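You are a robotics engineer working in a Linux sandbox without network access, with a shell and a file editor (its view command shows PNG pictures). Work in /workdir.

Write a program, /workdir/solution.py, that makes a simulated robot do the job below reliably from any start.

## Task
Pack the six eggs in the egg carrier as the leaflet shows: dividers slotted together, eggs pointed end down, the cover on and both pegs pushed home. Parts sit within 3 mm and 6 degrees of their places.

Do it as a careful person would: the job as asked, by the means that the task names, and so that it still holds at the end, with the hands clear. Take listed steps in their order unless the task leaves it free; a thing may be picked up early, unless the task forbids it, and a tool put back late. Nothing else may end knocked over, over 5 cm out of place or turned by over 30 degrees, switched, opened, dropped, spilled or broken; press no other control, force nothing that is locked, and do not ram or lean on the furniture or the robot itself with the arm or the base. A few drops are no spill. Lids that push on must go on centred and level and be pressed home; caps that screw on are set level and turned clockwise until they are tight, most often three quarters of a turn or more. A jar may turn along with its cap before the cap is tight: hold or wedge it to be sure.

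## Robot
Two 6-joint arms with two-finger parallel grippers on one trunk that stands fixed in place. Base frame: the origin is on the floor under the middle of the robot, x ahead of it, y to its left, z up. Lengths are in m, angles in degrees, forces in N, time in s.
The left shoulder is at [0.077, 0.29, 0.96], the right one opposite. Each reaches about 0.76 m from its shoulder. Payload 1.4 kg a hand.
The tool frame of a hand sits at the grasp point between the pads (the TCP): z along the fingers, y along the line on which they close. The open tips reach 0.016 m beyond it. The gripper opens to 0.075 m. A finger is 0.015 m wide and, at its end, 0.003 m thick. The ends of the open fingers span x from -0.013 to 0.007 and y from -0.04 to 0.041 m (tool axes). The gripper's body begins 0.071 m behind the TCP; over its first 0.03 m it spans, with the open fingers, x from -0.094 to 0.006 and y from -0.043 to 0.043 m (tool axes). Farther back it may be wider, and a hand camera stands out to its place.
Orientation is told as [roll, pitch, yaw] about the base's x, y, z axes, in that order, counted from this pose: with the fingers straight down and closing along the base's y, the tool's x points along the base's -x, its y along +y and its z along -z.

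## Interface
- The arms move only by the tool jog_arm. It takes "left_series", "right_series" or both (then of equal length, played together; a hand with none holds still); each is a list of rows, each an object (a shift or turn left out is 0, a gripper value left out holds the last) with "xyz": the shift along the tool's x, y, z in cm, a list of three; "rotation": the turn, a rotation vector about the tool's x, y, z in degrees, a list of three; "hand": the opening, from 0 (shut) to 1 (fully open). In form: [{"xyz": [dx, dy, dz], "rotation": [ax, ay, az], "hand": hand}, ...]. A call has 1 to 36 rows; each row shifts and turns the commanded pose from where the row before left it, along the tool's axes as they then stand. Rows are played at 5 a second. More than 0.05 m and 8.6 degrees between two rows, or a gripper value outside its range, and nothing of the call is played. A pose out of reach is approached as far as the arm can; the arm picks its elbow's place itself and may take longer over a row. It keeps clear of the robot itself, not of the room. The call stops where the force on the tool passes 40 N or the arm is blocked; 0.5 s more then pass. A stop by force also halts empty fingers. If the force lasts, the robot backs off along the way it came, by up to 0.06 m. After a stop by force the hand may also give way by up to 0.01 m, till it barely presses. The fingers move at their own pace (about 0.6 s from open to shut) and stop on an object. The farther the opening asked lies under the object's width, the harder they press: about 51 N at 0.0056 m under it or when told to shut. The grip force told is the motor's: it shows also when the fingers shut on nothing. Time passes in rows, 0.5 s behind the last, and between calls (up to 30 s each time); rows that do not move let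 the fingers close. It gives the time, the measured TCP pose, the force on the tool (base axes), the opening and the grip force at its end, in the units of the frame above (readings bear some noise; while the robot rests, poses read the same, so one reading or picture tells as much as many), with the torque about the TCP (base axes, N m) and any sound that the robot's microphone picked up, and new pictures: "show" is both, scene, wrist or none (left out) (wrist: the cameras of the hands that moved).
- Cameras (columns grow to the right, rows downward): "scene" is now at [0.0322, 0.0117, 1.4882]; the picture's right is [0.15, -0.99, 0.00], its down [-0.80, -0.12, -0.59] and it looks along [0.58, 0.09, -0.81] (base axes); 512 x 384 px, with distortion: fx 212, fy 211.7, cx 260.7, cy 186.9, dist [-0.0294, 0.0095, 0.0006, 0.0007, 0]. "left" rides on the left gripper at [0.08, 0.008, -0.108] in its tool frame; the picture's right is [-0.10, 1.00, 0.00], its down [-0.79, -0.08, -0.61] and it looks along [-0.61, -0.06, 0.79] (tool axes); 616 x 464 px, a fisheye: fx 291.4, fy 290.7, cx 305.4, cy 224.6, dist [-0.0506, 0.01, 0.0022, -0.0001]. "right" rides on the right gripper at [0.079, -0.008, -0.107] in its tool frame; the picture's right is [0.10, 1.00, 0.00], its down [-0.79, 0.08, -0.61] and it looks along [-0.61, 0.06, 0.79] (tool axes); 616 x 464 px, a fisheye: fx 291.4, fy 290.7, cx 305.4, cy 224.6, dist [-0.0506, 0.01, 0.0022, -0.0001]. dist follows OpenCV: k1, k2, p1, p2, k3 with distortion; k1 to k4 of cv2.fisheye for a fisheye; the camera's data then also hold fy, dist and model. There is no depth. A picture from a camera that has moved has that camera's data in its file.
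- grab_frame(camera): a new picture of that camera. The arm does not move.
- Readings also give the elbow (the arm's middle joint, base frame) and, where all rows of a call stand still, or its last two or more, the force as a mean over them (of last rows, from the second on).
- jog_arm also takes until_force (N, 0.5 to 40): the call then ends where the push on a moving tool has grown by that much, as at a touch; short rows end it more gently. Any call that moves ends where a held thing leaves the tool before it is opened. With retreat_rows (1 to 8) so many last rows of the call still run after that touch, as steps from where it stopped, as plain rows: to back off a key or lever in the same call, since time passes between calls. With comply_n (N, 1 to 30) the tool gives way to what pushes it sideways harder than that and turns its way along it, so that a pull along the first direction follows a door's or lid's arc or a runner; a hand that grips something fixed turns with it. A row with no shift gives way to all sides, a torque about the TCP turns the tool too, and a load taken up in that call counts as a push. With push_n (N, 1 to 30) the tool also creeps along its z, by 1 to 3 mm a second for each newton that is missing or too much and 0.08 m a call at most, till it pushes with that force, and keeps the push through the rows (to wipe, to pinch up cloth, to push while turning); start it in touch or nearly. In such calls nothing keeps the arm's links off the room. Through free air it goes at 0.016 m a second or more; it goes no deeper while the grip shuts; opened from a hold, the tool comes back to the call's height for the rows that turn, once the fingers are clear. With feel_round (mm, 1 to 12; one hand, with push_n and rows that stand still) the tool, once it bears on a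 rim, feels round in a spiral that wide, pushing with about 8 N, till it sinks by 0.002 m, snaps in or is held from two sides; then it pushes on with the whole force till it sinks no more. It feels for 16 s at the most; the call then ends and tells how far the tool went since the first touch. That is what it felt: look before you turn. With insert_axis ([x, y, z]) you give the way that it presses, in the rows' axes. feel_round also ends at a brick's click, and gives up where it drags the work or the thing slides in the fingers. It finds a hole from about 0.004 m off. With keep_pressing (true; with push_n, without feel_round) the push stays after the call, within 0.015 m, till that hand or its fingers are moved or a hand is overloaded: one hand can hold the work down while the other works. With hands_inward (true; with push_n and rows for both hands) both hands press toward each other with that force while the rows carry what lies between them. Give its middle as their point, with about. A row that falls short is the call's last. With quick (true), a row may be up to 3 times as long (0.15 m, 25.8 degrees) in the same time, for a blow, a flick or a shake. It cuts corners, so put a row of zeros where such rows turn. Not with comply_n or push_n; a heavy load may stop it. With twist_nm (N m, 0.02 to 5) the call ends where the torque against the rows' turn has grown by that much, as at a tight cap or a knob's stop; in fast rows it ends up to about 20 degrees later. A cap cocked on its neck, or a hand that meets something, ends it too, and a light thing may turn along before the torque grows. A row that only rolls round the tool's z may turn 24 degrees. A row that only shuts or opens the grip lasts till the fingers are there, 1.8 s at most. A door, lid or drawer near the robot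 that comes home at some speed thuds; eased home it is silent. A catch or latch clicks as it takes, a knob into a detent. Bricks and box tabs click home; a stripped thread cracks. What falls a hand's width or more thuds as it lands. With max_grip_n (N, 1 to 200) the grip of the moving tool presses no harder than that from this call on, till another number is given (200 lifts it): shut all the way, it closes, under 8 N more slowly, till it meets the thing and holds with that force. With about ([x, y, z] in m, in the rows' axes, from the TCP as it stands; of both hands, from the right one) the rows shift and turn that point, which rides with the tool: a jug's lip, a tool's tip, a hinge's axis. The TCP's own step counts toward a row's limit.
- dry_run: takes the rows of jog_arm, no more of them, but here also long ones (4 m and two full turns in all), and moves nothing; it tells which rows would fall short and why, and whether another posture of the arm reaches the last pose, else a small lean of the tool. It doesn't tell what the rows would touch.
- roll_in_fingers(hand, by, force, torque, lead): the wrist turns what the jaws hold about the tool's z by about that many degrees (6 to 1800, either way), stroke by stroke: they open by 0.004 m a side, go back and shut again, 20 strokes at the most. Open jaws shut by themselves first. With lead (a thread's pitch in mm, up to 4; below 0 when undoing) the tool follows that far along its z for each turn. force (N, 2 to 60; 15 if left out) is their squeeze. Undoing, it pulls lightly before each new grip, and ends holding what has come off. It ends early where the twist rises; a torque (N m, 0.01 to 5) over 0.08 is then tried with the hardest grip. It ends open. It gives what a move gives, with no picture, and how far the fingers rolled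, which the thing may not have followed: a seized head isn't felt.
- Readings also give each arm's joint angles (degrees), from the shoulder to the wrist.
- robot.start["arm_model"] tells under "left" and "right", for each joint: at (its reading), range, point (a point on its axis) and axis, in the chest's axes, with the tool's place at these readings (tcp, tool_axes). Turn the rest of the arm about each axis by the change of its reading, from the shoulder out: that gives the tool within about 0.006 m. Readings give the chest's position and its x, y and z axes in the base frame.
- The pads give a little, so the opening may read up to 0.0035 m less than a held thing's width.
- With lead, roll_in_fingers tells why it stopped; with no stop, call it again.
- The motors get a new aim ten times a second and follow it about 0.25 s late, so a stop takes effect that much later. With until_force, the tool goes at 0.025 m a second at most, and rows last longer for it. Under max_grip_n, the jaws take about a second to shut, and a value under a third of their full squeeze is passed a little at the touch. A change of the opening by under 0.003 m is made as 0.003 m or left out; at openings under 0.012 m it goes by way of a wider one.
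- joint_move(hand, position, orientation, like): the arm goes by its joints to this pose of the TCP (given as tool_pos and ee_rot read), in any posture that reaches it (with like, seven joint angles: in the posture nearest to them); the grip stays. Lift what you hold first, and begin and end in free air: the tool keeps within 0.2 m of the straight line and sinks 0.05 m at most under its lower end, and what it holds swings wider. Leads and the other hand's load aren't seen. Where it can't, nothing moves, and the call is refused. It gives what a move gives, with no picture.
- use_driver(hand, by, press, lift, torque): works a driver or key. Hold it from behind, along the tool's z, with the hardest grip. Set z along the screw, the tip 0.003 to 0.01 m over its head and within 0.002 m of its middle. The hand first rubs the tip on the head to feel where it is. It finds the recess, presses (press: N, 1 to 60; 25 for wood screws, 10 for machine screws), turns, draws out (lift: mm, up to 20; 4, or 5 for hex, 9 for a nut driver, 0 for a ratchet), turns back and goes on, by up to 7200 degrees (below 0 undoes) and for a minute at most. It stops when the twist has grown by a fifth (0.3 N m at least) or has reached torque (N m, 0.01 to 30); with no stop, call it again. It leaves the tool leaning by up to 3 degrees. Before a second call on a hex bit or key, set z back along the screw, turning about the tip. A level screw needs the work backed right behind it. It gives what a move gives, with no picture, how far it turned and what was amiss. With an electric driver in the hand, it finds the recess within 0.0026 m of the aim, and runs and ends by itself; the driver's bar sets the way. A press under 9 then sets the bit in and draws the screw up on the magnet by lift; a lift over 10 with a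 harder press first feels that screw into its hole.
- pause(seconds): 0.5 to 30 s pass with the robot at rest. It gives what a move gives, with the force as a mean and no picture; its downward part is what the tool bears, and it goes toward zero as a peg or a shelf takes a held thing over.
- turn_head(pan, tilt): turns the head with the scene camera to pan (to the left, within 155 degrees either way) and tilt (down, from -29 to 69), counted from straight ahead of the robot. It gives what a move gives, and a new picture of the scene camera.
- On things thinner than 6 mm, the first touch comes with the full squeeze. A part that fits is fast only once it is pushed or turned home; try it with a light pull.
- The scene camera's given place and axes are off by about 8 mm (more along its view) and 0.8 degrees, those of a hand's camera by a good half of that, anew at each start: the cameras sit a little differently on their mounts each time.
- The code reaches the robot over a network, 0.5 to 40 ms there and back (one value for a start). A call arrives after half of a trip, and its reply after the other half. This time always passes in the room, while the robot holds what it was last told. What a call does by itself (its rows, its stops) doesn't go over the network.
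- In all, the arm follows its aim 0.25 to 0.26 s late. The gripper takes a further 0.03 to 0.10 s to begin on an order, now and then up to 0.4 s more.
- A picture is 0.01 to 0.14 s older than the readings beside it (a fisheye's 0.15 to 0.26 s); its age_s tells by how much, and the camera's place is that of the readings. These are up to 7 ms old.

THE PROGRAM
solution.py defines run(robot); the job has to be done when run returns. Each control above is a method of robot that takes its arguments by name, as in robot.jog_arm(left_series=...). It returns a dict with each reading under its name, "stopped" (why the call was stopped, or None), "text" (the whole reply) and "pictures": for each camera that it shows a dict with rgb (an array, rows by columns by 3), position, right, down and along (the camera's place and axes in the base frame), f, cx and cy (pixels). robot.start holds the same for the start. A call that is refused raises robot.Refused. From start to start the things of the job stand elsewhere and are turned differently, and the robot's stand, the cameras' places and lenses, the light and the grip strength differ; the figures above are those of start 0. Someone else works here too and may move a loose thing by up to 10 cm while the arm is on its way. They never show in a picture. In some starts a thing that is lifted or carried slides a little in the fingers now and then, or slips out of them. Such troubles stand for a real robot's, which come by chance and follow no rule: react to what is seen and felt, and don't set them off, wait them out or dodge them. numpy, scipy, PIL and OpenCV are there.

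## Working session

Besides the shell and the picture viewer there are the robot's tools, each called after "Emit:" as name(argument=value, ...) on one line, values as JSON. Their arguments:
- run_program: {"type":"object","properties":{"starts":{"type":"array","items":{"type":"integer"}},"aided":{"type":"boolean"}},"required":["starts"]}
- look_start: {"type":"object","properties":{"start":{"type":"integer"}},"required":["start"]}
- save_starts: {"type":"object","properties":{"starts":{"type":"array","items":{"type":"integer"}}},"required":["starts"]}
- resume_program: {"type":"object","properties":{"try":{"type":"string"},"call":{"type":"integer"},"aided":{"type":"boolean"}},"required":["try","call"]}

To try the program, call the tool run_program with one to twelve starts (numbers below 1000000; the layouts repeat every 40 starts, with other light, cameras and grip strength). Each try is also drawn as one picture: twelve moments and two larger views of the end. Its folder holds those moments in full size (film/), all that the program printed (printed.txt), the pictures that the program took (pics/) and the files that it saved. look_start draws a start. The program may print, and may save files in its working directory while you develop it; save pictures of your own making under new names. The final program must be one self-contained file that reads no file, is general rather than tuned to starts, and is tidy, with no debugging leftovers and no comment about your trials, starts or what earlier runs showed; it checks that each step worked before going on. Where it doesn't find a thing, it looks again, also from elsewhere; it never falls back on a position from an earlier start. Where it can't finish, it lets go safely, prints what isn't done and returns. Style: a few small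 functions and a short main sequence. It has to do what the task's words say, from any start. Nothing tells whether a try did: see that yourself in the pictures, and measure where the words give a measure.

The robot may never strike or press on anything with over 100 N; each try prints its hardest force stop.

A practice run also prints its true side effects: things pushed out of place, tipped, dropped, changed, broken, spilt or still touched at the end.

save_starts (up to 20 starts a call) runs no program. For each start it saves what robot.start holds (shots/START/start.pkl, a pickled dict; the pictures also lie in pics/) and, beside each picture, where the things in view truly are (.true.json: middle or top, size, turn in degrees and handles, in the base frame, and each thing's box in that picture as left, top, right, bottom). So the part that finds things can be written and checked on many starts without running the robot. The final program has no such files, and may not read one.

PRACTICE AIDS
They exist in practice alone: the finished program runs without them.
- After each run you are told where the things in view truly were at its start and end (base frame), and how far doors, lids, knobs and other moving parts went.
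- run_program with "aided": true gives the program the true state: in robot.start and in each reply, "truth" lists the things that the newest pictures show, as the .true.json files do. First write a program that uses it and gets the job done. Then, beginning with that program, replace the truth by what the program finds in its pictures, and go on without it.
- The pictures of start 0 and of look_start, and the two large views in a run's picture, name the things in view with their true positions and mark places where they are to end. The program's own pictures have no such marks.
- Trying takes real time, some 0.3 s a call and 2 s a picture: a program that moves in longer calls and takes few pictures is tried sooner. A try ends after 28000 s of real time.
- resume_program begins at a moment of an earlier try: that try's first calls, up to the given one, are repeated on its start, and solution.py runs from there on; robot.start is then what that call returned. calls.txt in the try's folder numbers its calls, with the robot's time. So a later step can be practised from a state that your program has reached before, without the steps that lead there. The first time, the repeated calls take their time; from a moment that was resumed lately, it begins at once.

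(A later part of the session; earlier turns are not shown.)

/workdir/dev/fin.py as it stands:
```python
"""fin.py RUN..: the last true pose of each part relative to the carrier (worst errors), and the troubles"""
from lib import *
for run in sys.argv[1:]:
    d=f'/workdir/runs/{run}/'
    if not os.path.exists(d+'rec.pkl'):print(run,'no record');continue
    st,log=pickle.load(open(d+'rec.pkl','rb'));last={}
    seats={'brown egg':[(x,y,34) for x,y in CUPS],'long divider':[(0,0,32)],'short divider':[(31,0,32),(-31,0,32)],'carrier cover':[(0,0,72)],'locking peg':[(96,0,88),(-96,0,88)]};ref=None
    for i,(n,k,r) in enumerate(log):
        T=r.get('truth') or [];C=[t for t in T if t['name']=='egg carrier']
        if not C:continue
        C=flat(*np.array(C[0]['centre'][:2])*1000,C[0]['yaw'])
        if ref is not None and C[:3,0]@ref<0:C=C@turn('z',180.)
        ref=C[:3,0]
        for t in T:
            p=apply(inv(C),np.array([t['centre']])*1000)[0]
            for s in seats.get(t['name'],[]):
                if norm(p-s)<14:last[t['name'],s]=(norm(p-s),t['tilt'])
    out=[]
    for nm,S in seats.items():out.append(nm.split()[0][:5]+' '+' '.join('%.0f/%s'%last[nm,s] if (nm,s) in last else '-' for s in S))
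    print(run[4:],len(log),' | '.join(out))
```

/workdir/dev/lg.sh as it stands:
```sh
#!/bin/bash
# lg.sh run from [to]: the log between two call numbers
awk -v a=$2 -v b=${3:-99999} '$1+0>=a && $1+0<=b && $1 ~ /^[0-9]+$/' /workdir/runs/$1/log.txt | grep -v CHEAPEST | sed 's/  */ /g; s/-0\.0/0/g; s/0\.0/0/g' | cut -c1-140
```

```bash
cd /workdir; python3 dev/fin.py $(ls runs | grep ^061); dev/lg.sh 061_start131 740 870 | cut -c1-150; cat dev/slips.py dev/held.py
```

```text
start127 1489 brown 1/2 1/1 0/0 0/1 0/0 0/1 | long 1/0 | short 0/0 0/0 | carri 1/0 | locki 1/0 0/0
start128 1466 brown 0/0 1/0 0/0 1/0 1/0 1/0 | long 1/0 | short 1/0 0/0 | carri 2/0 | locki 0/0 1/0
start129 1442 brown 0/2 1/0 0/0 1/3 1/2 1/0 | long 1/0 | short 0/0 1/0 | carri 0/0 | locki 1/0 0/0
start130 1512 brown 0/1 1/0 0/1 1/2 1/0 1/0 | long 0/0 | short 1/0 1/0 | carri 1/0 | locki 1/0 2/0
start131 1069 brown - - 0/3 - 0/0 0/0 | long 1/0 | short 0/0 0/0 | carri - | locki - -
start132 1644 brown 0/0 0/0 0/1 0/0 0/1 0/2 | long 1/0 | short 1/0 0/0 | carri 1/0 | locki 0/0 0/0
start133 1524 brown 0/1 0/1 0/1 0/0 0/0 0/0 | long 0/0 | short 0/0 1/0 | carri 1/0 | locki 1/0 1/0
start134 1390 brown 0/1 0/1 0/1 0/1 0/0 0/3 | long 1/0 | short 1/0 1/0 | carri 1/0 | locki 1/0 0/0
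start135 1690 brown 1/0 0/0 1/1 0/1 1/0 0/0 | long 0/0 | short 1/0 0/0 | carri 1/0 | locki 1/0 0/0
start137 1597 brown 1/0 0/1 1/1 0/0 1/0 0/2 | long 0/0 | short 0/0 0/0 | carri 1/0 | locki 1/0 0/0
start138 1703 brown 0/0 0/2 0/0 1/1 1/0 1/1 | long 0/0 | short 0/0 1/0 | carri 1/0 | locki 0/0 0/0
start157 1631 brown 1/1 1/0 1/0 1/0 0/0 1/1 | long 1/0 | short 0/0 1/0 | carri 1/0 | locki 1/0 2/0
 741 slide r 6 calls way [0.9 -0.3 -19.3] err [0.3 0.4 0.2 0.1 -0.1 0] lead [2.3 -0.9 -1.3]
 743 see r carrier 0.87 moved [0 0 0 0.1 0 -0.1]
 743 => egg [0.6 -31.2 18.2] ypr [-7.5 0.1 -0.1] grip [10.1 0 39.8] F [-0.4 0.2 -0.6]
 753 slide r 10 calls way [-0.2 -0.6 -12.2] err [0.8 0.9 0 0.1 0 0] lead [-1.8 -4.4 -3.2]
 755 see r carrier 0.87 moved [-0.8 0.4 -0.4 -0.2 0 0.2]
 755 => egg [0.5 -32.6 6.4] ypr [-7.7 -0.3 0] grip [10.1 0 39.7] F [-1.1 -1.7 0]
 764 slide r 7 calls way [0 0 45.0] err [-0.6 -0.4 0 0.1 -0.1 0] lead [1.1 0.5 4.4]
 764 APPROVE egg
 766 see r carrier 0.85 moved [-0.6 0.7 0.5 0.1 -0.1 0.1]
 766 see r egg 0.82 moved [-2.2 -1.7 -0.2 0 -0.1 0]
 766 => egg [-0.3 -30.1 6.7] ypr [-7.6 -0.4 0.1] F [-0.4 0.2 -0.7]
 766 CHECKPOINT 8
 766 ##### egg 4 of 6
 766 APPROACH egg
 767 travel r [462.3 -156.7 834.0] q [20. 31. 98. 29. 0. 2.]
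 769 see r egg 0.87 moved [-1.2 1.6 -0.8 0 -0.3 0.3]
 776 slide r 7 calls way [3.5 0.4 -31.2] err [0 -0.5 0.5 -0.1 -0.2 0] lead [-0.5 -3.6 -2.7]
 778 see r egg 0.83 moved [-0.2 0.2 0.3 0 0 0]
 789 slide r 11 calls way [3.8 2.1 -21.3] err [-0.2 0 -1.4 -0.1 -0.1 0.2] lead [-0.4 -1.6 1.5]
 791 see r egg 0.85 moved [-0.7 0.7 0.8 0 0 0]
 793 slide r 2 calls way [0.6 0.9 2.1] err [0 -0.2 -0.2 -0.1 0.2 -0.1] lead [0.8 -0.9 2.4]
 795 see r egg 0.81 moved [0.2 0.2 -0.1 0 0 0]
 797 shut r 42.2
 800 slide r 3 calls way [0 0 18.0] err [-1.3 -1.5 -0.5 -0.1 0.6 -0.1] lead [2.5 1.5 5.0]
 800 PUT
 816 RECOVER
 817 shut r 0
 826 slide r 7 calls way [0 0 45.0] err [-0.5 -0.1 0.1 -0.1 0 0] lead [-0.1 0.3 2.6]
 826 REFIND egg
 827 travel r [262.5 -55.0 979.3] q [ 48. 11. 92. 70. -6. -36.]
 830 travel r [290.8 -95.6 979.3] q [43. 9. 94. 69. 6. 38.]
 832 FALLEN 0.25 [393.3 -220 781.9] tilt 18 to 107 true [0.472, -0.225, 0.774] 0 -90
 832 FALLEN 0.25 [431.0 -225.7 811.8] tilt 36 to -174 true [0.472, -0.225, 0.774] 0 -90
 832 FALLEN 0.46 [748.2 -46.3 793.1] tilt 22 to 104 true [0.591, -0.109, 0.768] 0 1.0
 832 FALLEN 0.48 [749.8 13.4 795.2] tilt 113 to 166 true [0.591, -0.109, 0.768] 0 1.0
 832 FALLEN 0.35 [371.1 249.0 761.6] tilt 62 to -148 true [0.368, 0.15, 0.774] 0 -59.0
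 832 FALLEN 0.36 [361.8 17.0 755.7] tilt 39 to 112 true [0.368, 088, 0.774] 3 -9.0
 832 FALLEN 0.51 [763.2 70.4 789.4] tilt 111 to 89 true [0.591, -0.109, 0.768] 0 1.0
 833 travel r [260 -320 990] q [ -4. -14. 114. 71. 1. 6.]
 834 travel l [290 420 1000] q [ 28. -3. 103. 71. -7. -26.]
 837 travel l [370 400 990] q [ 21. -5. 110. 48. -12. -17.]
 840 travel l [400 160 1000] q [-23. 1. 102. 46. 5. 12.]
 843 travel l [290 130 1000] q [-34. 1. 98. 70. 3. 25.]
 846 travel l [260 420 990] q [ 29. -7. 109. 70. -7. -28.]
 847 travel r [280 -130 1000] q [ 35. 3. 96. 74. -5. -33.]
 850 travel r [400 -110 1000] q [ 33. 7. 96. 47. -15. -22.]
 853 travel r [400 -310 990] q [ -2. -6. 112. 41. 1. 3.]
 856 travel r [290 -320 1000] q [ -4. -10. 109. 70. 1. 6.]
 858 FALLEN 0.44 [753.8 -62.9 791.7] tilt 14 to -125 true [0.591, -0.109, 0.768] 0 1.0
 858 FALLEN 0.30 [387.6 -236.5 752.4] tilt 96 to -131 true [0.472, -0.225, 0.774] 0 -90
 858 FALLEN 0.64 [442.7 -246.7 809.8] tilt 99 to -131 true [0.472, -0.225, 0.774] 0 -90
 858 FALLEN 0.29 [542.0 452.8 772.1] tilt 99 to 114 true [0.368, 0.15, 0.774] 0 -59.0
 858 FALLEN 0.47 [556.5 448.3 760] tilt 96 to -22 true [0.368, 0.15, 0.774] 0 -59.0
 858 FALLEN 0.12 [469.9 -77.6 781.0] tilt 11 to -150 true [0.591, -0.109, 0.768] 0 1.0
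 858 FALLEN 0.27 [601.2 449.8 758.7] tilt 101 to 155 true [0.368, 0.15, 0.774] 0 -59.0
 859 travel r [450.2 -242.5 894.8] q [ 9. 24. 94. 48. -10. -33.]
 862 travel r [441.3 -238.2 894.8] q [ 9. 22. 97. 47. 10. 35.]
 864 FALLEN 0.40 [462.7 -233.0 783.1] tilt 45 to 33 true [0.472, -0.225, 0.774] 0 -90
 864 FAILED in refind : the egg is not where it was
 864 RECOVER
 864 REFIND egg
 865 travel r [401.2 -195.9 985.4] q [ 18. 14. 87. 67. -12. -40.]
 868 travel r [406.8 -278.1 985.4] q [ 3. 12. 90. 65. 12. 42.]
 870 FALLEN 0.46 [739.3 -49.8 798.0] tilt 109 to 178 true [0.591, -0.109, 0.768] 0 1.0
 870 FALLEN 0.48 [753.0 0.1 791.2] tilt 124 to -143 true [0.591, -0.109, 0.768] 0 1.0
 870 FALLEN 0.33 [341.6 295.7 764.3] tilt 26 to -111 true [0.368, 0.15, 0.774] 0 -59.0
 870 FALLEN 0.11 [442.0 243.1 806.4] tilt 55 to 177 true [0.368, 0.15, 0.774] 0 -59.0
 870 FALLEN 0.30 [389.1 -235.0 755.0] tilt 90 to -133 true [0.472, -0.225, 0.774] 0 -90
 870 FALLEN 0.16 [378.1 238.2 759.0] tilt 101 to 29 true [0.368, 0.15, 0.774] 0 -59.0
 870 FALLEN 0.28 [391.8 -234.0 755.6] tilt 64 to -130 true [0.472, -0.225, 0.774] 0 -90
import pickle,sys,glob,re,os
for r in sorted(glob.glob('/workdir/runs/'+sys.argv[1])):
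    try:st,log=pickle.load(open(r+'/rec.pkl','rb'))
    except Exception:continue
    if len(log)<300:continue
    ev=[]
    steps=[(int(l.split()[0]),l.split('#####')[1].strip()) for l in open(r+'/log.txt') if '#####' in l and l.split()[0].isdigit()] if os.path.exists(r+'/log.txt') else []
    for i,(n,k,d) in enumerate(log):
        if d.get('stopped') and 'left the tool' in d['stopped']:
            s=[x for x in steps if x[0]<=i]
            ev.append((i+1,s[-1][1] if s else '?',round(d['time_s'])))
    print(r[14:],len(log),steps[0][1] if steps else '',ev)
"""held.py RUN lo hi side pat: the nearest thing relative to the tool reading"""
import pickle,sys,numpy as np
run,lo,hi,side,pat=sys.argv[1],int(sys.argv[2]),int(sys.argv[3]),sys.argv[4],sys.argv[5]
st,log=pickle.load(open(f'/workdir/runs/{run}/rec.pkl','rb'));prev=None
for i,(n,k,d) in enumerate(log):
    if not lo<=i+1<=hi or side+'_width' not in d:continue
    p=np.array(d[side+'_tool_pos'])*1000
    T=[t for t in d.get('truth') or [] if pat in t['name']];s=''
    if T:
        t=min(T,key=lambda t:np.linalg.norm(np.array(t['centre'])*1000-p));c=np.array(t['centre'])*1000
        s='rel %s z%.0f t%s'%((c-p).round(),c[2]-740,t.get('tilt'))
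    key=(round(d[side+'_width']*2000),t.get('tilt') if T else 0)
    if len(sys.argv)>6 or key!=prev:print(i+1,n[:5],'t%.1f'%d['time_s'],'w%.1f g%.0f'%(d[side+'_width']*1000,d[side+'_grip_force']),s)
    prev=key
```

View /workdir/runs/061_start131/film.png

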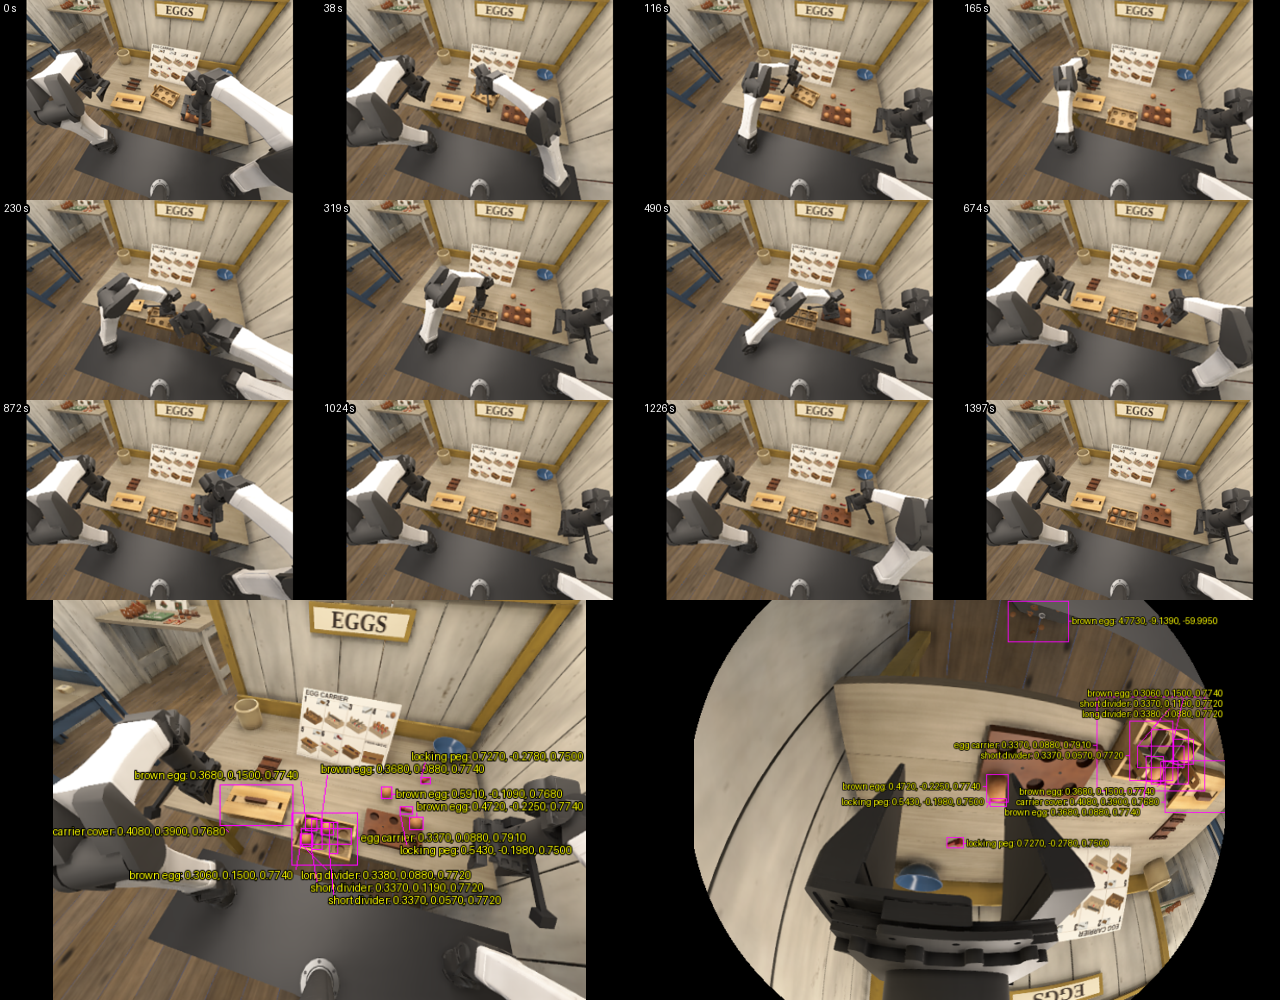

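```bash
cd /workdir; python3 dev/held.py 061_start131 800 817 right brown 1; cat src/50_cell.py
```

```text
800 jog_a t793.9 w42.2 g23 rel [  0.   2. -12.] z51 t1
801 jog_a t802.8 w42.2 g22 rel [  0.   2. -11.] z58 t1
802 jog_a t803.5 w42.2 g22 rel [  0.   0. -12.] z60 t1
803 jog_a t804.3 w42.2 g22 rel [ -0.   1. -12.] z58 t2
804 jog_a t805.0 w42.2 g22 rel [ -0.   0. -12.] z50 t3
805 jog_a t805.8 w42.2 g23 rel [ -0.   0. -11.] z52 t3
806 jog_a t806.5 w42.2 g22 rel [  0.   1. -12.] z51 t4
807 jog_a t807.3 w42.2 g23 rel [ -0.   0. -12.] z51 t4
808 jog_a t808.0 w42.2 g23 rel [ -0.   0. -12.] z51 t4
809 jog_a t809.0 w42.2 g22 rel [ -2.   2. -12.] z50 t4
810 jog_a t809.7 w42.2 g22 rel [ -0.   0. -12.] z50 t5
811 jog_a t810.5 w42.2 g22 rel [ -2.   1. -12.] z50 t5
812 jog_a t811.3 w42.2 g22 rel [ -1.   0. -12.] z46 t5
813 jog_a t812.2 w42.2 g22 rel [ -1.   0. -12.] z45 t5
814 jog_a t813.0 w42.2 g22 rel [ -1.   0. -13.] z46 t6
815 jog_a t813.7 w43.2 g0 rel [ -2.   1. -15.] z49 t5
816 jog_a t815.3 w10.8 g0 rel [ 60. 144. -36.] z34 t3
817 jog_a t816.6 w0.0 g15 rel [ 59. 145. -36.] z34 t3


# ---------------------------------------------------------------- looking and planning

def level(pose, height=0.0):
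    """The pose set level at a height over the table, with its place and heading kept."""
    return flat(pose[0, 3], pose[1, 3], heading(pose), height)


def raised(tools, lift):
    """Tool poses drawn back, half upward and half along the fingers."""
    return shift(z=lift / 2) @ tools @ shift(z=-lift / 2)


def bearing(arm, point):
    x, y = np.asarray(point)[:2] - arm.root[:2]
    return np.degrees(np.arctan2(y, x))


def evenly(root, nodes, step):
    """Tool poses along nodes given as joint angles, in rows of at most about that step that start and end gently."""
    fine = np.concatenate([np.linspace(a, b, 12, endpoint=False) for a, b in zip(nodes, nodes[1:])] + [nodes[-1:]])
    tools = forward(root, fine)
    ways = between(tools[:-1], tools[1:])
    length = np.r_[0, np.cumsum(np.maximum(norm(ways[:, :3], axis=1) / step, norm(ways[:, 3:], axis=1) / 6.5) + 1e-9)]
    ticks = np.linspace(0, 1, int(1.25 * length[-1]) + 3)
    eased = length[-1] * (ticks - 0.1 * np.sin(2 * np.pi * ticks))
    return forward(root, np.stack([np.interp(eased, length, column) for column in fine.T], 1))


class Cell:
    """The two arms and all that is known to stand on the table."""

    def __init__(self, robot):
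        self.robot, self.deck = robot, Thing("deck", DECK, np.eye(4))
        self.things, self.carrier, self.wall = [self.deck], None, -450.0
        self.setbacks, self.random = 0, np.random.default_rng(0)
        self.arms = self.left, self.right = Arm(robot, "left"), Arm(robot, "right")

    def other(self, arm):
        return self.right if arm is self.left else self.left

    def all(self, name):
        return [thing for thing in self.things if thing.name == name]

    def free_arms(self):
        return [arm for arm in self.arms if not arm.held]

    def riders(self, bearer):
        return [thing for thing in self.things if thing.bearer is bearer]

    def loose(self, name):
        return [thing for thing in self.all(name) if not thing.seated]

    def vacant(self, name, seats):
        """The seats that none of the things of that name has taken yet."""
        taken = [thing.local[:3, 3] for thing in self.all(name) if thing.seated]
        return [seat for seat in seats if all(norm(seat[:3, 3] - place) > 20 for place in taken)]

    def look(self, *arms):
        """A picture from each of these arms, taken at rest."""
        reply = self.robot.pause(seconds=0.5)
        for arm in self.arms:
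            arm.read(reply)
        pictures = [self.robot.grab_frame(camera=arm.side)["pictures"][arm.side] for arm in arms]
        return [View(arm, picture, self.other(arm)) for arm, picture in zip(arms, pictures)]

    def distance(self, points, ignore=()):
        """How far each point is from the nearest thing, up to 40 mm."""
        gaps = np.full(points.shape[:-1], 40.0)
        for thing in self.things:
            if thing not in ignore:
                near = norm(points - thing.middle, axis=-1) < thing.shape.radius + 70
                gaps[near] = np.minimum(gaps[near], thing.distance(points[near]))
        return gaps

    def gap(self, arm, tools, width, ignore=(), load=False):
        """The clearance of the hand (and of its load) at each tool pose, up to 40 mm. An ignored arm is at rest."""
        if len(tools) > 200:
            return np.concatenate([self.gap(arm, some, width, ignore, load) for some in np.array_split(tools, 4)])
        parts, other = fingers(width) + HOUSINGS, self.other(arm)
        if load and arm.held:
            parts.append(apply(arm.held.local, arm.held.shape.points[::len(arm.held.shape.points) // 60]))
        points, held = apply(tools, np.concatenate(parts)), [hand.held for hand in self.arms if hand in (arm, *ignore)]
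        gaps = np.minimum(points[..., 2] - TABLE, self.distance(points, [*ignore, *held])).min(-1)
        (mine, radii), (theirs, _) = arm.spheres(tools), other.spheres(other.rest if other in ignore else other.pose)
        trunk = np.maximum(mine[:, :7, 0] - 70, np.abs(mine[:, :7, 1]) - 400) - radii[:7]
        apart = norm(mine[:, :, None] - theirs, axis=-1) - radii[:, None] - radii - ARM_MARGIN
        return np.min([gaps, trunk.min(1), apart.min((1, 2)), (mine[..., 1] - radii - self.wall).min(1)], 0)

    def cost(self, arm, tools, width, ignore=(), rise=0.0):
        """How awkward and how cramped each tool pose is, together with the way to it from that much higher.

        After setbacks chance has a share in it, so that a step is not tried in the same way again.
        """
        costs = np.maximum(arm.strain(tools), arm.strain(raised(tools, rise)))
        able = costs < 1000
        if able.any():
            gaps = [self.gap(arm, raised(tools[able], up), width, [*ignore, self.other(arm)]) for up in (0, 25, 50)]
            costs[able] += 12 / np.maximum(np.min(gaps, 0) - 0.5, 0.01)
        return costs + 5 * max(self.setbacks - 1, 0) * self.random.random(costs.shape)

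    def travel(self, arm, goal, opening=None):
        """Takes the tool to the goal by the lowest way that is clear; a long way leads over the tallest part."""
        start, best = arm.pose, None
        width = max(arm.width, opening or 0)
        for height in (0, 130, 170, 210, 250)[int(norm(between(start, goal)[:2]) > 100):]:
            ends = [[shift(z=up) @ pose for up in np.linspace(0, max(TABLE + height - pose[2, 3], 0), 4)]
                    for pose in (start, goal)]
            nodes = np.clip(inverse(arm.root, np.array(ends[0] + ends[1][::-1]))[0] - arm.offsets, *LIMITS)
            tools = evenly(arm.root, nodes + arm.offsets, 26 if arm.held else 36)
            gaps = self.gap(arm, tools, width, load=True)
            away = np.minimum(*(norm(tools[:, :2, 3] - pose[:2, 3], axis=1) for pose in (start, goal)))
            margin = (gaps - np.minimum(0.5 * away + min(gaps[0], gaps[-1], 20) - 2, 25)).min()
            if best is None or margin > best[0]:
                best = margin, tools
            if margin >= 0:
                break
        if best[0] < -20:
            raise Failed(f"no clear way for the {arm.side} arm")
        arm.lead = np.zeros(6)
        arm.play(best[1][1:], opening)

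    def low_way(self, arm, goal):
        """Poses that take the held thing to the goal round the taller things, staying as low as it can."""
        centre = arm.held.local @ shift(*arm.held.shape.middle)
        tools = np.array([arm.pose, goal @ inv(arm.held.local)])
        ends, (first, last) = (tools @ centre)[:, :2, 3], inverse(arm.root, tools)[0]
        places = np.r_[ends, options(*map(np.arange, ends.min(0) - 130, ends.max(0) + 130, (12, 12))).T]
        apart = norm(places[:, None] - places, axis=-1)
        poses = forward(arm.root, first + np.outer(apart[0] / (apart[0] + apart[1] + 1e-9), last - first)) @ centre
        poses[:, :3, 3] = np.c_[places, np.full(len(places), TABLE + 44)]
        tools, blocked = poses @ inv(centre), np.ones(len(places), bool)
        for lift in range(7, 141, 7):
            blocked[blocked] = self.gap(arm, tools[blocked], arm.width, load=True) < 8
            poses[blocked, 2, 3] = TABLE + 44 + lift
            tools = poses @ inv(centre)
        costs = np.maximum(poses[:, 2, 3] - TABLE - 44, 8) + arm.strain(tools) + np.maximum(270 - places[:, 0], 0) / 4
        before = dijkstra((apart < 18) * apart * (costs + costs[:, None]), indices=1, return_predecessors=True)[1]
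        route = [0]
        while route[-1] != 1:
            route.append(before[route[-1]])
        heights = np.pad(poses[route, 2, 3], 1, "edge")
        poses[route, 2, 3] = np.max([heights[:-2], heights[1:-1], heights[2:]], 0)
        return np.r_[poses[route] @ shift(*-arm.held.shape.middle), [goal]]

    def park(self, arm):
        if norm(between(arm.pose, arm.rest)) > 30:
            self.travel(arm, arm.rest)

    def watch(self, arm, target, azimuth=None, elevation=65, distance=270):
        """Aims a hand's camera at a point, from as near the wished direction and distance as it can."""
        azimuth = bearing(arm, target) if azimuth is None else azimuth
        yaw, up, far = options(azimuth + np.arange(-90, 91, 15), range(25, 91, 8), distance + np.arange(-30, 121, 30))
        tools = shift(*target) @ aimed(yaw, 90 - up) @ shift(z=-far) @ turn("y", 15.0) @ shift(*-arm.mount[:3, 3])
        costs = arm.strain(tools) + 200 / np.maximum(self.gap(arm, tools, 75) - 15, 0.01)
        costs += ((yaw - azimuth) / 25) ** 2 + ((up - elevation) / 12) ** 2 + ((far - distance) / 50) ** 2
        if costs.min() >= 1000:
            raise Failed(f"the {arm.side} camera cannot be aimed there")
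        self.travel(arm, tools[costs.argmin()], None if arm.held else 75)
```

```bash
cd /workdir; cat src/70_handling.py
```

```text
# ---------------------------------------------------------------- picking and putting

PAD = np.array([-2.0, 0.0, 8.0])
CARRIER_DOUBT, COVER_PLAY = np.array([(2, 2, 2, 0.5, 0.5, 1), (1, 1, 0.05, 0.02, 0.02, 0.4)])


def grips(point, orientations):
    """Tool poses that put the middle of the pads on a point."""
    return shift(*point) @ orientations @ shift(*-PAD)


def shallow(thing, eye):
    """Whether a small thing is seen so flatly that its place on the ground cannot be told."""
    return thing.shape.radius < 30 and (eye - thing.middle)[2] < 0.47 * norm(eye - thing.middle)


def see(cell, view, thing, reach, least=0.5):
    """Updates a thing's pose from a view. What a hand holds can only slide and turn between the pads.

    A large thing is sought at several heights, since a board's lower edges are easily taken for its upper ones.
    """
    start, middle, small = thing.pose, thing.middle, thing.shape.radius < 30
    if isinstance(thing.bearer, Arm):
        plane = thing.bearer.pose @ shift(*PAD) @ turn("x", 90.0)
        score = locate(view, thing, reach, 0 if small else 1.5 * reach, cell.things, (0.4, 0.4), plane)
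        if thing.shape is PEG and score < 0.7:
            twin = thing.copy()
            turned = locate(view, twin, reach, 25, cell.things, (0.4, 0.4), plane)
            score, thing.pose = (turned, twin.pose) if turned > score + 0.1 else (score, thing.pose)
    elif shallow(thing, view.eye):
        score = locate(view, thing, reach, 0, cell.things, frame=shift(*middle - view.eye) @ view.pose)
    elif thing.shape is EGG:
        score = locate(view, thing, reach, 0, cell.things, (max(reach / 4, 1.5), 0.4), shift(*middle))
    else:
        slack, radius = (max(reach / 4 * small, 1.5), 0.4), thing.shape.radius
        rises = (0, -2.5, 2.5, -5, 5) if radius > 100 and reach > 6 else (0,)
        score = locate(view, thing, reach, 30 * reach / radius, cell.things, slack, rises=rises)
    if score < least:
        thing.pose = start
        raise Lost(thing)
    if small:
        doubt_distance(cell, view, thing, middle, score)


def doubt_distance(cell, view, thing, before, score):
    """One picture tells a small thing's distance badly, so a large change of that is kept only if it fits better."""
    found, moved, ray = thing.pose, thing.middle - before, (thing.middle - view.eye) / norm(thing.middle - view.eye)
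    most = 0.7 + 2 * norm(np.cross(moved, ray))
    thing.pose = shift(*ray * (np.clip(moved @ ray, -most, most) - moved @ ray)) @ found
    if view.agreement(thing, cell.things) < score - 0.15:
        thing.pose = found


def hidden(blocker, thing, pose, eye):
    """How much of a thing at a pose lies behind the blocker."""
    sights = apply(pose @ shift(*thing.shape.middle), corners((-10, -10, -10), (10, 10, 20), (2, 2, 2)))
    return blocker.hides(sights, eye).mean()


def picking_cost(cell, arm, thing, grasps, opening):
    """What each grasp costs. The hand should not reach far past the thing, where the leaflet leans."""
    tools = thing.pose @ grasps
    x, _, z = np.moveaxis(apply(tools, np.concatenate(fingers(opening) + HOUSINGS)[::3]), -1, 0)
    beyond = (x - 0.45 * (z - TABLE)).max(-1) - max(thing.middle[0] + 30, cell.tray.middle[0] + 150)
    blockers, eyes = [cell.deck] + [cell.carrier] * (thing.shape is EGG), (tools @ arm.mount)[:, :3, 3]
    unseen = np.max([[hidden(blocker, thing, thing.pose, eye) for eye in eyes] for blocker in blockers], 0)
    return cell.cost(arm, tools, opening, [thing.original], 40) + np.maximum(beyond, 0) / 3 + 40 * unseen


def choose(cell, arm, thing, grasps, seats, openings, penalty=0.0):
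    """The cheapest grasp and seat in the carrier for a thing, after their cost. Both are relative poses.

    The penalty may depend on the seat (rows) and the grasp (columns).
    """
    if arm.held:
        grasps, costs = inv(thing.local)[None], np.zeros((len(seats), 1))
    else:
        costs = np.zeros((len(seats), 1)) + picking_cost(cell, arm, thing, grasps, openings[0]) + penalty
    able = costs < costs.min() + 25
    tools = cell.carrier.pose @ seats[:, None] @ grasps
    costs[able] += cell.cost(arm, tools[able], openings[1], [thing.original], 50)
    for i, j in zip(*np.nonzero(able & (costs < costs[able].min() + 5))):
        costs[i, j] += 5 * hidden(cell.carrier, thing, cell.carrier.pose @ seats[i], (tools[i, j] @ arm.mount)[:3, 3])
    seat, grasp = np.unravel_index(np.where(able, costs, np.inf).argmin(), costs.shape)
    return costs[seat, grasp], arm, grasps[grasp], seats[seat]


def cheapest(plans, thing):
    cost, *plan = min(plans, key=lambda plan: plan[0])
    if cost >= 1000:
        raise Failed(f"the {thing.name} or its place is out of reach")
    return plan


def approach(cell, arm, thing, grasp, opening):
    """Brings the open fingers round a thing, guided by the hand's camera.

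    What seems to have moved far may have fallen over or be mistaken from so near, and counts as lost.
    """
    landmark = thing.bearer if thing.name == "divider" and thing.bearer else thing
    expected = landmark.middle
    cell.park(cell.other(arm))
    if shallow(thing, (thing.pose @ grasp @ arm.mount)[:3, 3]):
        cell.watch(arm, thing.middle, None, 55, 210)
        see(cell, *cell.look(arm), thing, 22)
    cell.travel(arm, raised(thing.pose @ grasp, 50.0), opening)
    see(cell, *cell.look(arm), landmark, 22, {"egg": 0.4, "cover": 0.68}.get(landmark.name, 0.55))
    if norm(landmark.middle - expected) > 17 + 2 * cell.setbacks:
        raise Lost(landmark)
    if arm.strain(thing.pose @ grasp) > 30:
        raise Failed(f"the {thing.name} is farther off than it seemed")
    for lift in (22.0, 0.0, 0.0, 0.0):
        arm.slide(raised(thing.pose @ grasp, lift), within=0.6 + lift / 20)
        see(cell, *cell.look(arm), landmark, 6, 0.35)
        miss = norm((inv(thing.pose @ grasp) @ arm.pose)[:3, 3] * (0.5, 1, 0.5))
        if miss < 0.9:
            break
    if miss > 3:
        raise Failed(f"the fingers do not get round the {thing.name}")


def grab(arm, thing, grasp, widths, force):
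    """Closes the fingers on a thing that is between them; they have to end up between the two widths apart."""
    opening = arm.width
    arm.relax()
    arm.shut(force)
    if not widths[0] < arm.width < widths[1]:
        withdraw(arm, max(opening, 16))
        raise Lost(thing)
    thing.origin = thing.bearer, thing.local
    arm.hold(thing, widths[0])
    thing.local = shift(y=-apply(thing.local @ grasp, PAD[None])[0, 1]) @ thing.local
    thing.local = squared(thing.local) if thing.shape is not EGG else thing.local


def take(cell, arm, thing, grasp, widths, force, opening):
    approach(cell, arm, thing, grasp, opening)
    grab(arm, thing, grasp, widths, force)


def squared(local):
    """A flat-sided thing's pose in the hand once the pads have turned it parallel to them."""
    axes = np.concatenate([local[:3, :3].T, -local[:3, :3].T])
    axis = axes[axes[:, 1].argmax()]
    twist = Rotation.align_vectors([(0, 1, 0)], [axis])[0].as_rotvec(degrees=True)
    return shift(*PAD) @ to_pose(np.r_[0, 0, 0, twist]) @ shift(*-PAD) @ local


def withdraw(arm, opening, bearer=None, lift=45.0):
    """Lets go and lifts the hand clear."""
    arm.relax()
    arm.open(opening, bearer)
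    arm.slide(shift(z=lift) @ arm.pose, step=7, tries=0)


def carry(cell, arm, goal):
    """Takes the held thing to a pose. An egg stays low, where a fall would not break it."""
    thing = arm.held
    cell.park(cell.other(arm))
    if thing.shape is not EGG or norm(between(thing.pose, goal)[:2]) < 30:
        return cell.travel(arm, goal @ inv(thing.local))
    for pose in cell.low_way(arm, goal):
        arm.slide(pose @ inv(thing.local), step=22, tries=0)


def put_back(cell, arm):
    """Sets the held thing down where it was taken from; a divider goes into the rack's nearest slot."""
    thing = arm.held
    bearer, place = (cell.rack, RACK_SLOTS[0][1]) if thing.name == "divider" else thing.origin
    goal = Thing(thing.name, thing.shape, place, bearer).pose
    carry(cell, arm, shift(z=45.0) @ goal)
    arm.slide(goal @ inv(thing.local), step=4, most=6)
    withdraw(arm, arm.width + 9)
    thing.bearer, thing.local = bearer, place


def find_posts(cell, view):
    """Refines the covered carrier's pose by its posts, which have some play in the cover's slots."""
    fit([view], {cell.carrier: (cell.carrier.pose, CARRIER_DOUBT)}, cell.things)
    posts = Thing("posts", CARRIER, cell.carrier.pose)
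    fit([view], {posts: (posts.pose, COVER_PLAY)}, cell.things)
    cell.carrier.pose = posts.pose


def inspect(cell, arm, thing, observer, reach):
    """Sees where the carrier stands and how a thing sits; the observer's camera adds a view from the side.

    Returns whether both were in sight.
    """
    carrier, views = cell.carrier, cell.look(*filter(None, (arm, observer)))
    first, second = (thing, carrier) if thing.shape is COVER else (carrier, thing)
    see(cell, views[0], first, reach, 0.4)
    if carrier.shape is COVERED:
        find_posts(cell, views[0])
    freedom = {thing: (thing.pose, np.full(6, reach / 16 if observer else 0.2))}
    if carrier.shape is CARRIER:
        freedom = {carrier: (carrier.pose, CARRIER_DOUBT), **freedom}
    if observer:
        twin = first.copy()
        locate(views[1], twin, 10, 2, cell.things, (2.5, 0.7))
        views[1].pose = first.pose @ inv(twin.pose) @ views[1].pose
        freedom[views[1]] = carrier.pose, np.repeat([2, 0.5], 3)
    in_sight = len(views[-1].outline(second, cell.things)[0]) > 30
    if in_sight and (reach > 5 or views[-1].agreement(second, cell.things) < 0.4):
        see(cell, views[-1], second, reach, 0.3 if reach > 5 else 0.15)
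    fit(views, freedom, cell.things)
    return in_sight


def follow(cell, arm, goals, observer):
    """Takes the held thing through goals that are relative to the carrier. Backs out if it is blocked."""
    thing, passed = arm.held, []

    def tool_for(goal):
        return cell.carrier.pose @ goal @ inv(thing.local)

    try:
        for goal in goals:
            arm.slide(tool_for(goal), step=4, within=0.6, most=8)
            inspect(cell, arm, thing, observer, 5)
            error = between(arm.pose, tool_for(goal)) * (1, 1, 0.3 if thing.shape is EGG else 1, 1, 1, 1)
            if max(norm(error[:3]), norm(error[3:])) > 4:
                break
            passed.append(goal)
    finally:
        if len(passed) < len(goals):
            arm.relax()
            for goal in passed[::-1] or goals[:1]:
                arm.slide(tool_for(goal), tries=0)
    return len(passed) == len(goals)


def put(cell, arm, seat, way, observer=None, doubt=(0.0, 0.0, 0.0)):
    """Brings the held thing to a seat, which is relative to the carrier. The way is a list of offsets from the seat.

    If the thing is blocked, the way is tried again a little to either side, by steps of the doubt.
    """
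    thing = arm.held
    carry(cell, arm, shift(z=15.0) @ cell.carrier.pose @ seat @ way[0])
    if observer:
        cell.watch(observer, thing.middle - (0, 0, 30), None, 35, 250)
    for side in (0, 1, -1, 2, -2) if any(doubt) else (0, 0):
        inspect(cell, arm, thing, observer, 16)
        if follow(cell, arm, seat @ shift(*side * np.array(doubt)) @ np.array(way), observer):
            return
    raise Failed(f"the {thing.name} does not go into its place")


def sits(cell, thing, seat, arm):
    """Whether a thing is in its seat as far as the arm's camera can tell, that is, across its line of sight."""
    centre = shift(*thing.shape.middle)
    error = to_step(inv(cell.carrier.pose @ seat @ centre) @ thing.pose @ centre)
    error *= (thing.name != "divider", 1, 1, 1, 1, thing.shape is not EGG)
    ray = (inv(thing.pose @ centre) @ arm.pose @ arm.mount)[:3, 3]
    error /= 2 if thing.shape is EGG else 1
    return norm(np.cross(error[:3], ray / norm(ray))) < 2.8 and norm(error[:3]) < 7 and norm(error[3:]) < 5


def approve(cell, arm, thing, seat, observer=None):
    """Marks a thing as done once a camera has seen it in its seat; looks from other sides while that is in doubt."""
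    judge = observer or arm
    for turned in (0, -40, 40):
        if turned:
            arm, observer = judge, None
            cell.park(cell.other(arm))
            cell.watch(arm, thing.middle, bearing(arm, thing.middle) + turned, 55, 220)
        try:
            if (inspect(cell, arm, thing, observer, 8) or turned > 0) and sits(cell, thing, seat, judge):
                thing.seated, thing.bearer, thing.local = True, cell.carrier, seat
                return
        except Lost as lost:
            if lost.thing is not thing or turned > 0:
                raise
    raise Failed(f"the {thing.name} does not sit right")
```

```bash
cd /workdir; cat dev/held.py; cat dev/slips.py; ls -d 0*_start131 */*_start131 2>/dev/null; cat dev/ld.py
```

```text
"""held.py RUN lo hi side pat: the nearest thing relative to the tool reading"""
import pickle,sys,numpy as np
run,lo,hi,side,pat=sys.argv[1],int(sys.argv[2]),int(sys.argv[3]),sys.argv[4],sys.argv[5]
st,log=pickle.load(open(f'/workdir/runs/{run}/rec.pkl','rb'));prev=None
for i,(n,k,d) in enumerate(log):
    if not lo<=i+1<=hi or side+'_width' not in d:continue
    p=np.array(d[side+'_tool_pos'])*1000
    T=[t for t in d.get('truth') or [] if pat in t['name']];s=''
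    if T:
        t=min(T,key=lambda t:np.linalg.norm(np.array(t['centre'])*1000-p));c=np.array(t['centre'])*1000
        s='rel %s z%.0f t%s'%((c-p).round(),c[2]-740,t.get('tilt'))
    key=(round(d[side+'_width']*2000),t.get('tilt') if T else 0)
    if len(sys.argv)>6 or key!=prev:print(i+1,n[:5],'t%.1f'%d['time_s'],'w%.1f g%.0f'%(d[side+'_width']*1000,d[side+'_grip_force']),s)
    prev=key
import pickle,sys,glob,re,os
for r in sorted(glob.glob('/workdir/runs/'+sys.argv[1])):
    try:st,log=pickle.load(open(r+'/rec.pkl','rb'))
    except Exception:continue
    if len(log)<300:continue
    ev=[]
    steps=[(int(l.split()[0]),l.split('#####')[1].strip()) for l in open(r+'/log.txt') if '#####' in l and l.split()[0].isdigit()] if os.path.exists(r+'/log.txt') else []
    for i,(n,k,d) in enumerate(log):
        if d.get('stopped') and 'left the tool' in d['stopped']:
            s=[x for x in steps if x[0]<=i]
            ev.append((i+1,s[-1][1] if s else '?',round(d['time_s'])))
    print(r[14:],len(log),steps[0][1] if steps else '',ev)
runs/061_start131
from lib import *
import harness as H
def load(run,ck):
    u=H.U(open(f'/workdir/runs/{run}/ck_{ck}.pkl','rb'));u.robot=None;return H.patch(u.load())
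def views(run,cell,want=None):
    r=Replay(f'/workdir/runs/{run}');V={};k=len(r.files)-sum(len(d['pictures']) for n,kw,d in r.log)
    for i,(n,kw,d) in enumerate(r.log):
        if 'left_width' in d:cell.left.read(d);cell.right.read(d)
        for c,p in d['pictures'].items():
            if want is None or i+1 in want:
                p=dict(p,rgb=np.array(Image.open(r.files[k]).convert('RGB')));a=getattr(cell,c);V[i+1]=View(a,p,cell.other(a));V[i+1].truth=d.get('truth')
            k+=1
    return V
def replay_at(run,ck):
    """the cell of a checkpoint, on a robot that replays what followed"""
    cell=load(run,ck);r=Replay(f'/workdir/runs/{run}')
    r.n=int([l for l in open(r.folder+'/log.txt') if l.rstrip().endswith('CHECKPOINT '+ck)][0].split()[0])
    r.k=len(r.files)-sum(len(d['pictures']) for n,kw,d in r.log[r.n:])
    cell.robot=cell.left.robot=cell.right.robot=r;return cell,r
def true_of(r,name):
    return [t for t in r.log[r.n-1][2]['truth'] if name in t['name']][0]
```

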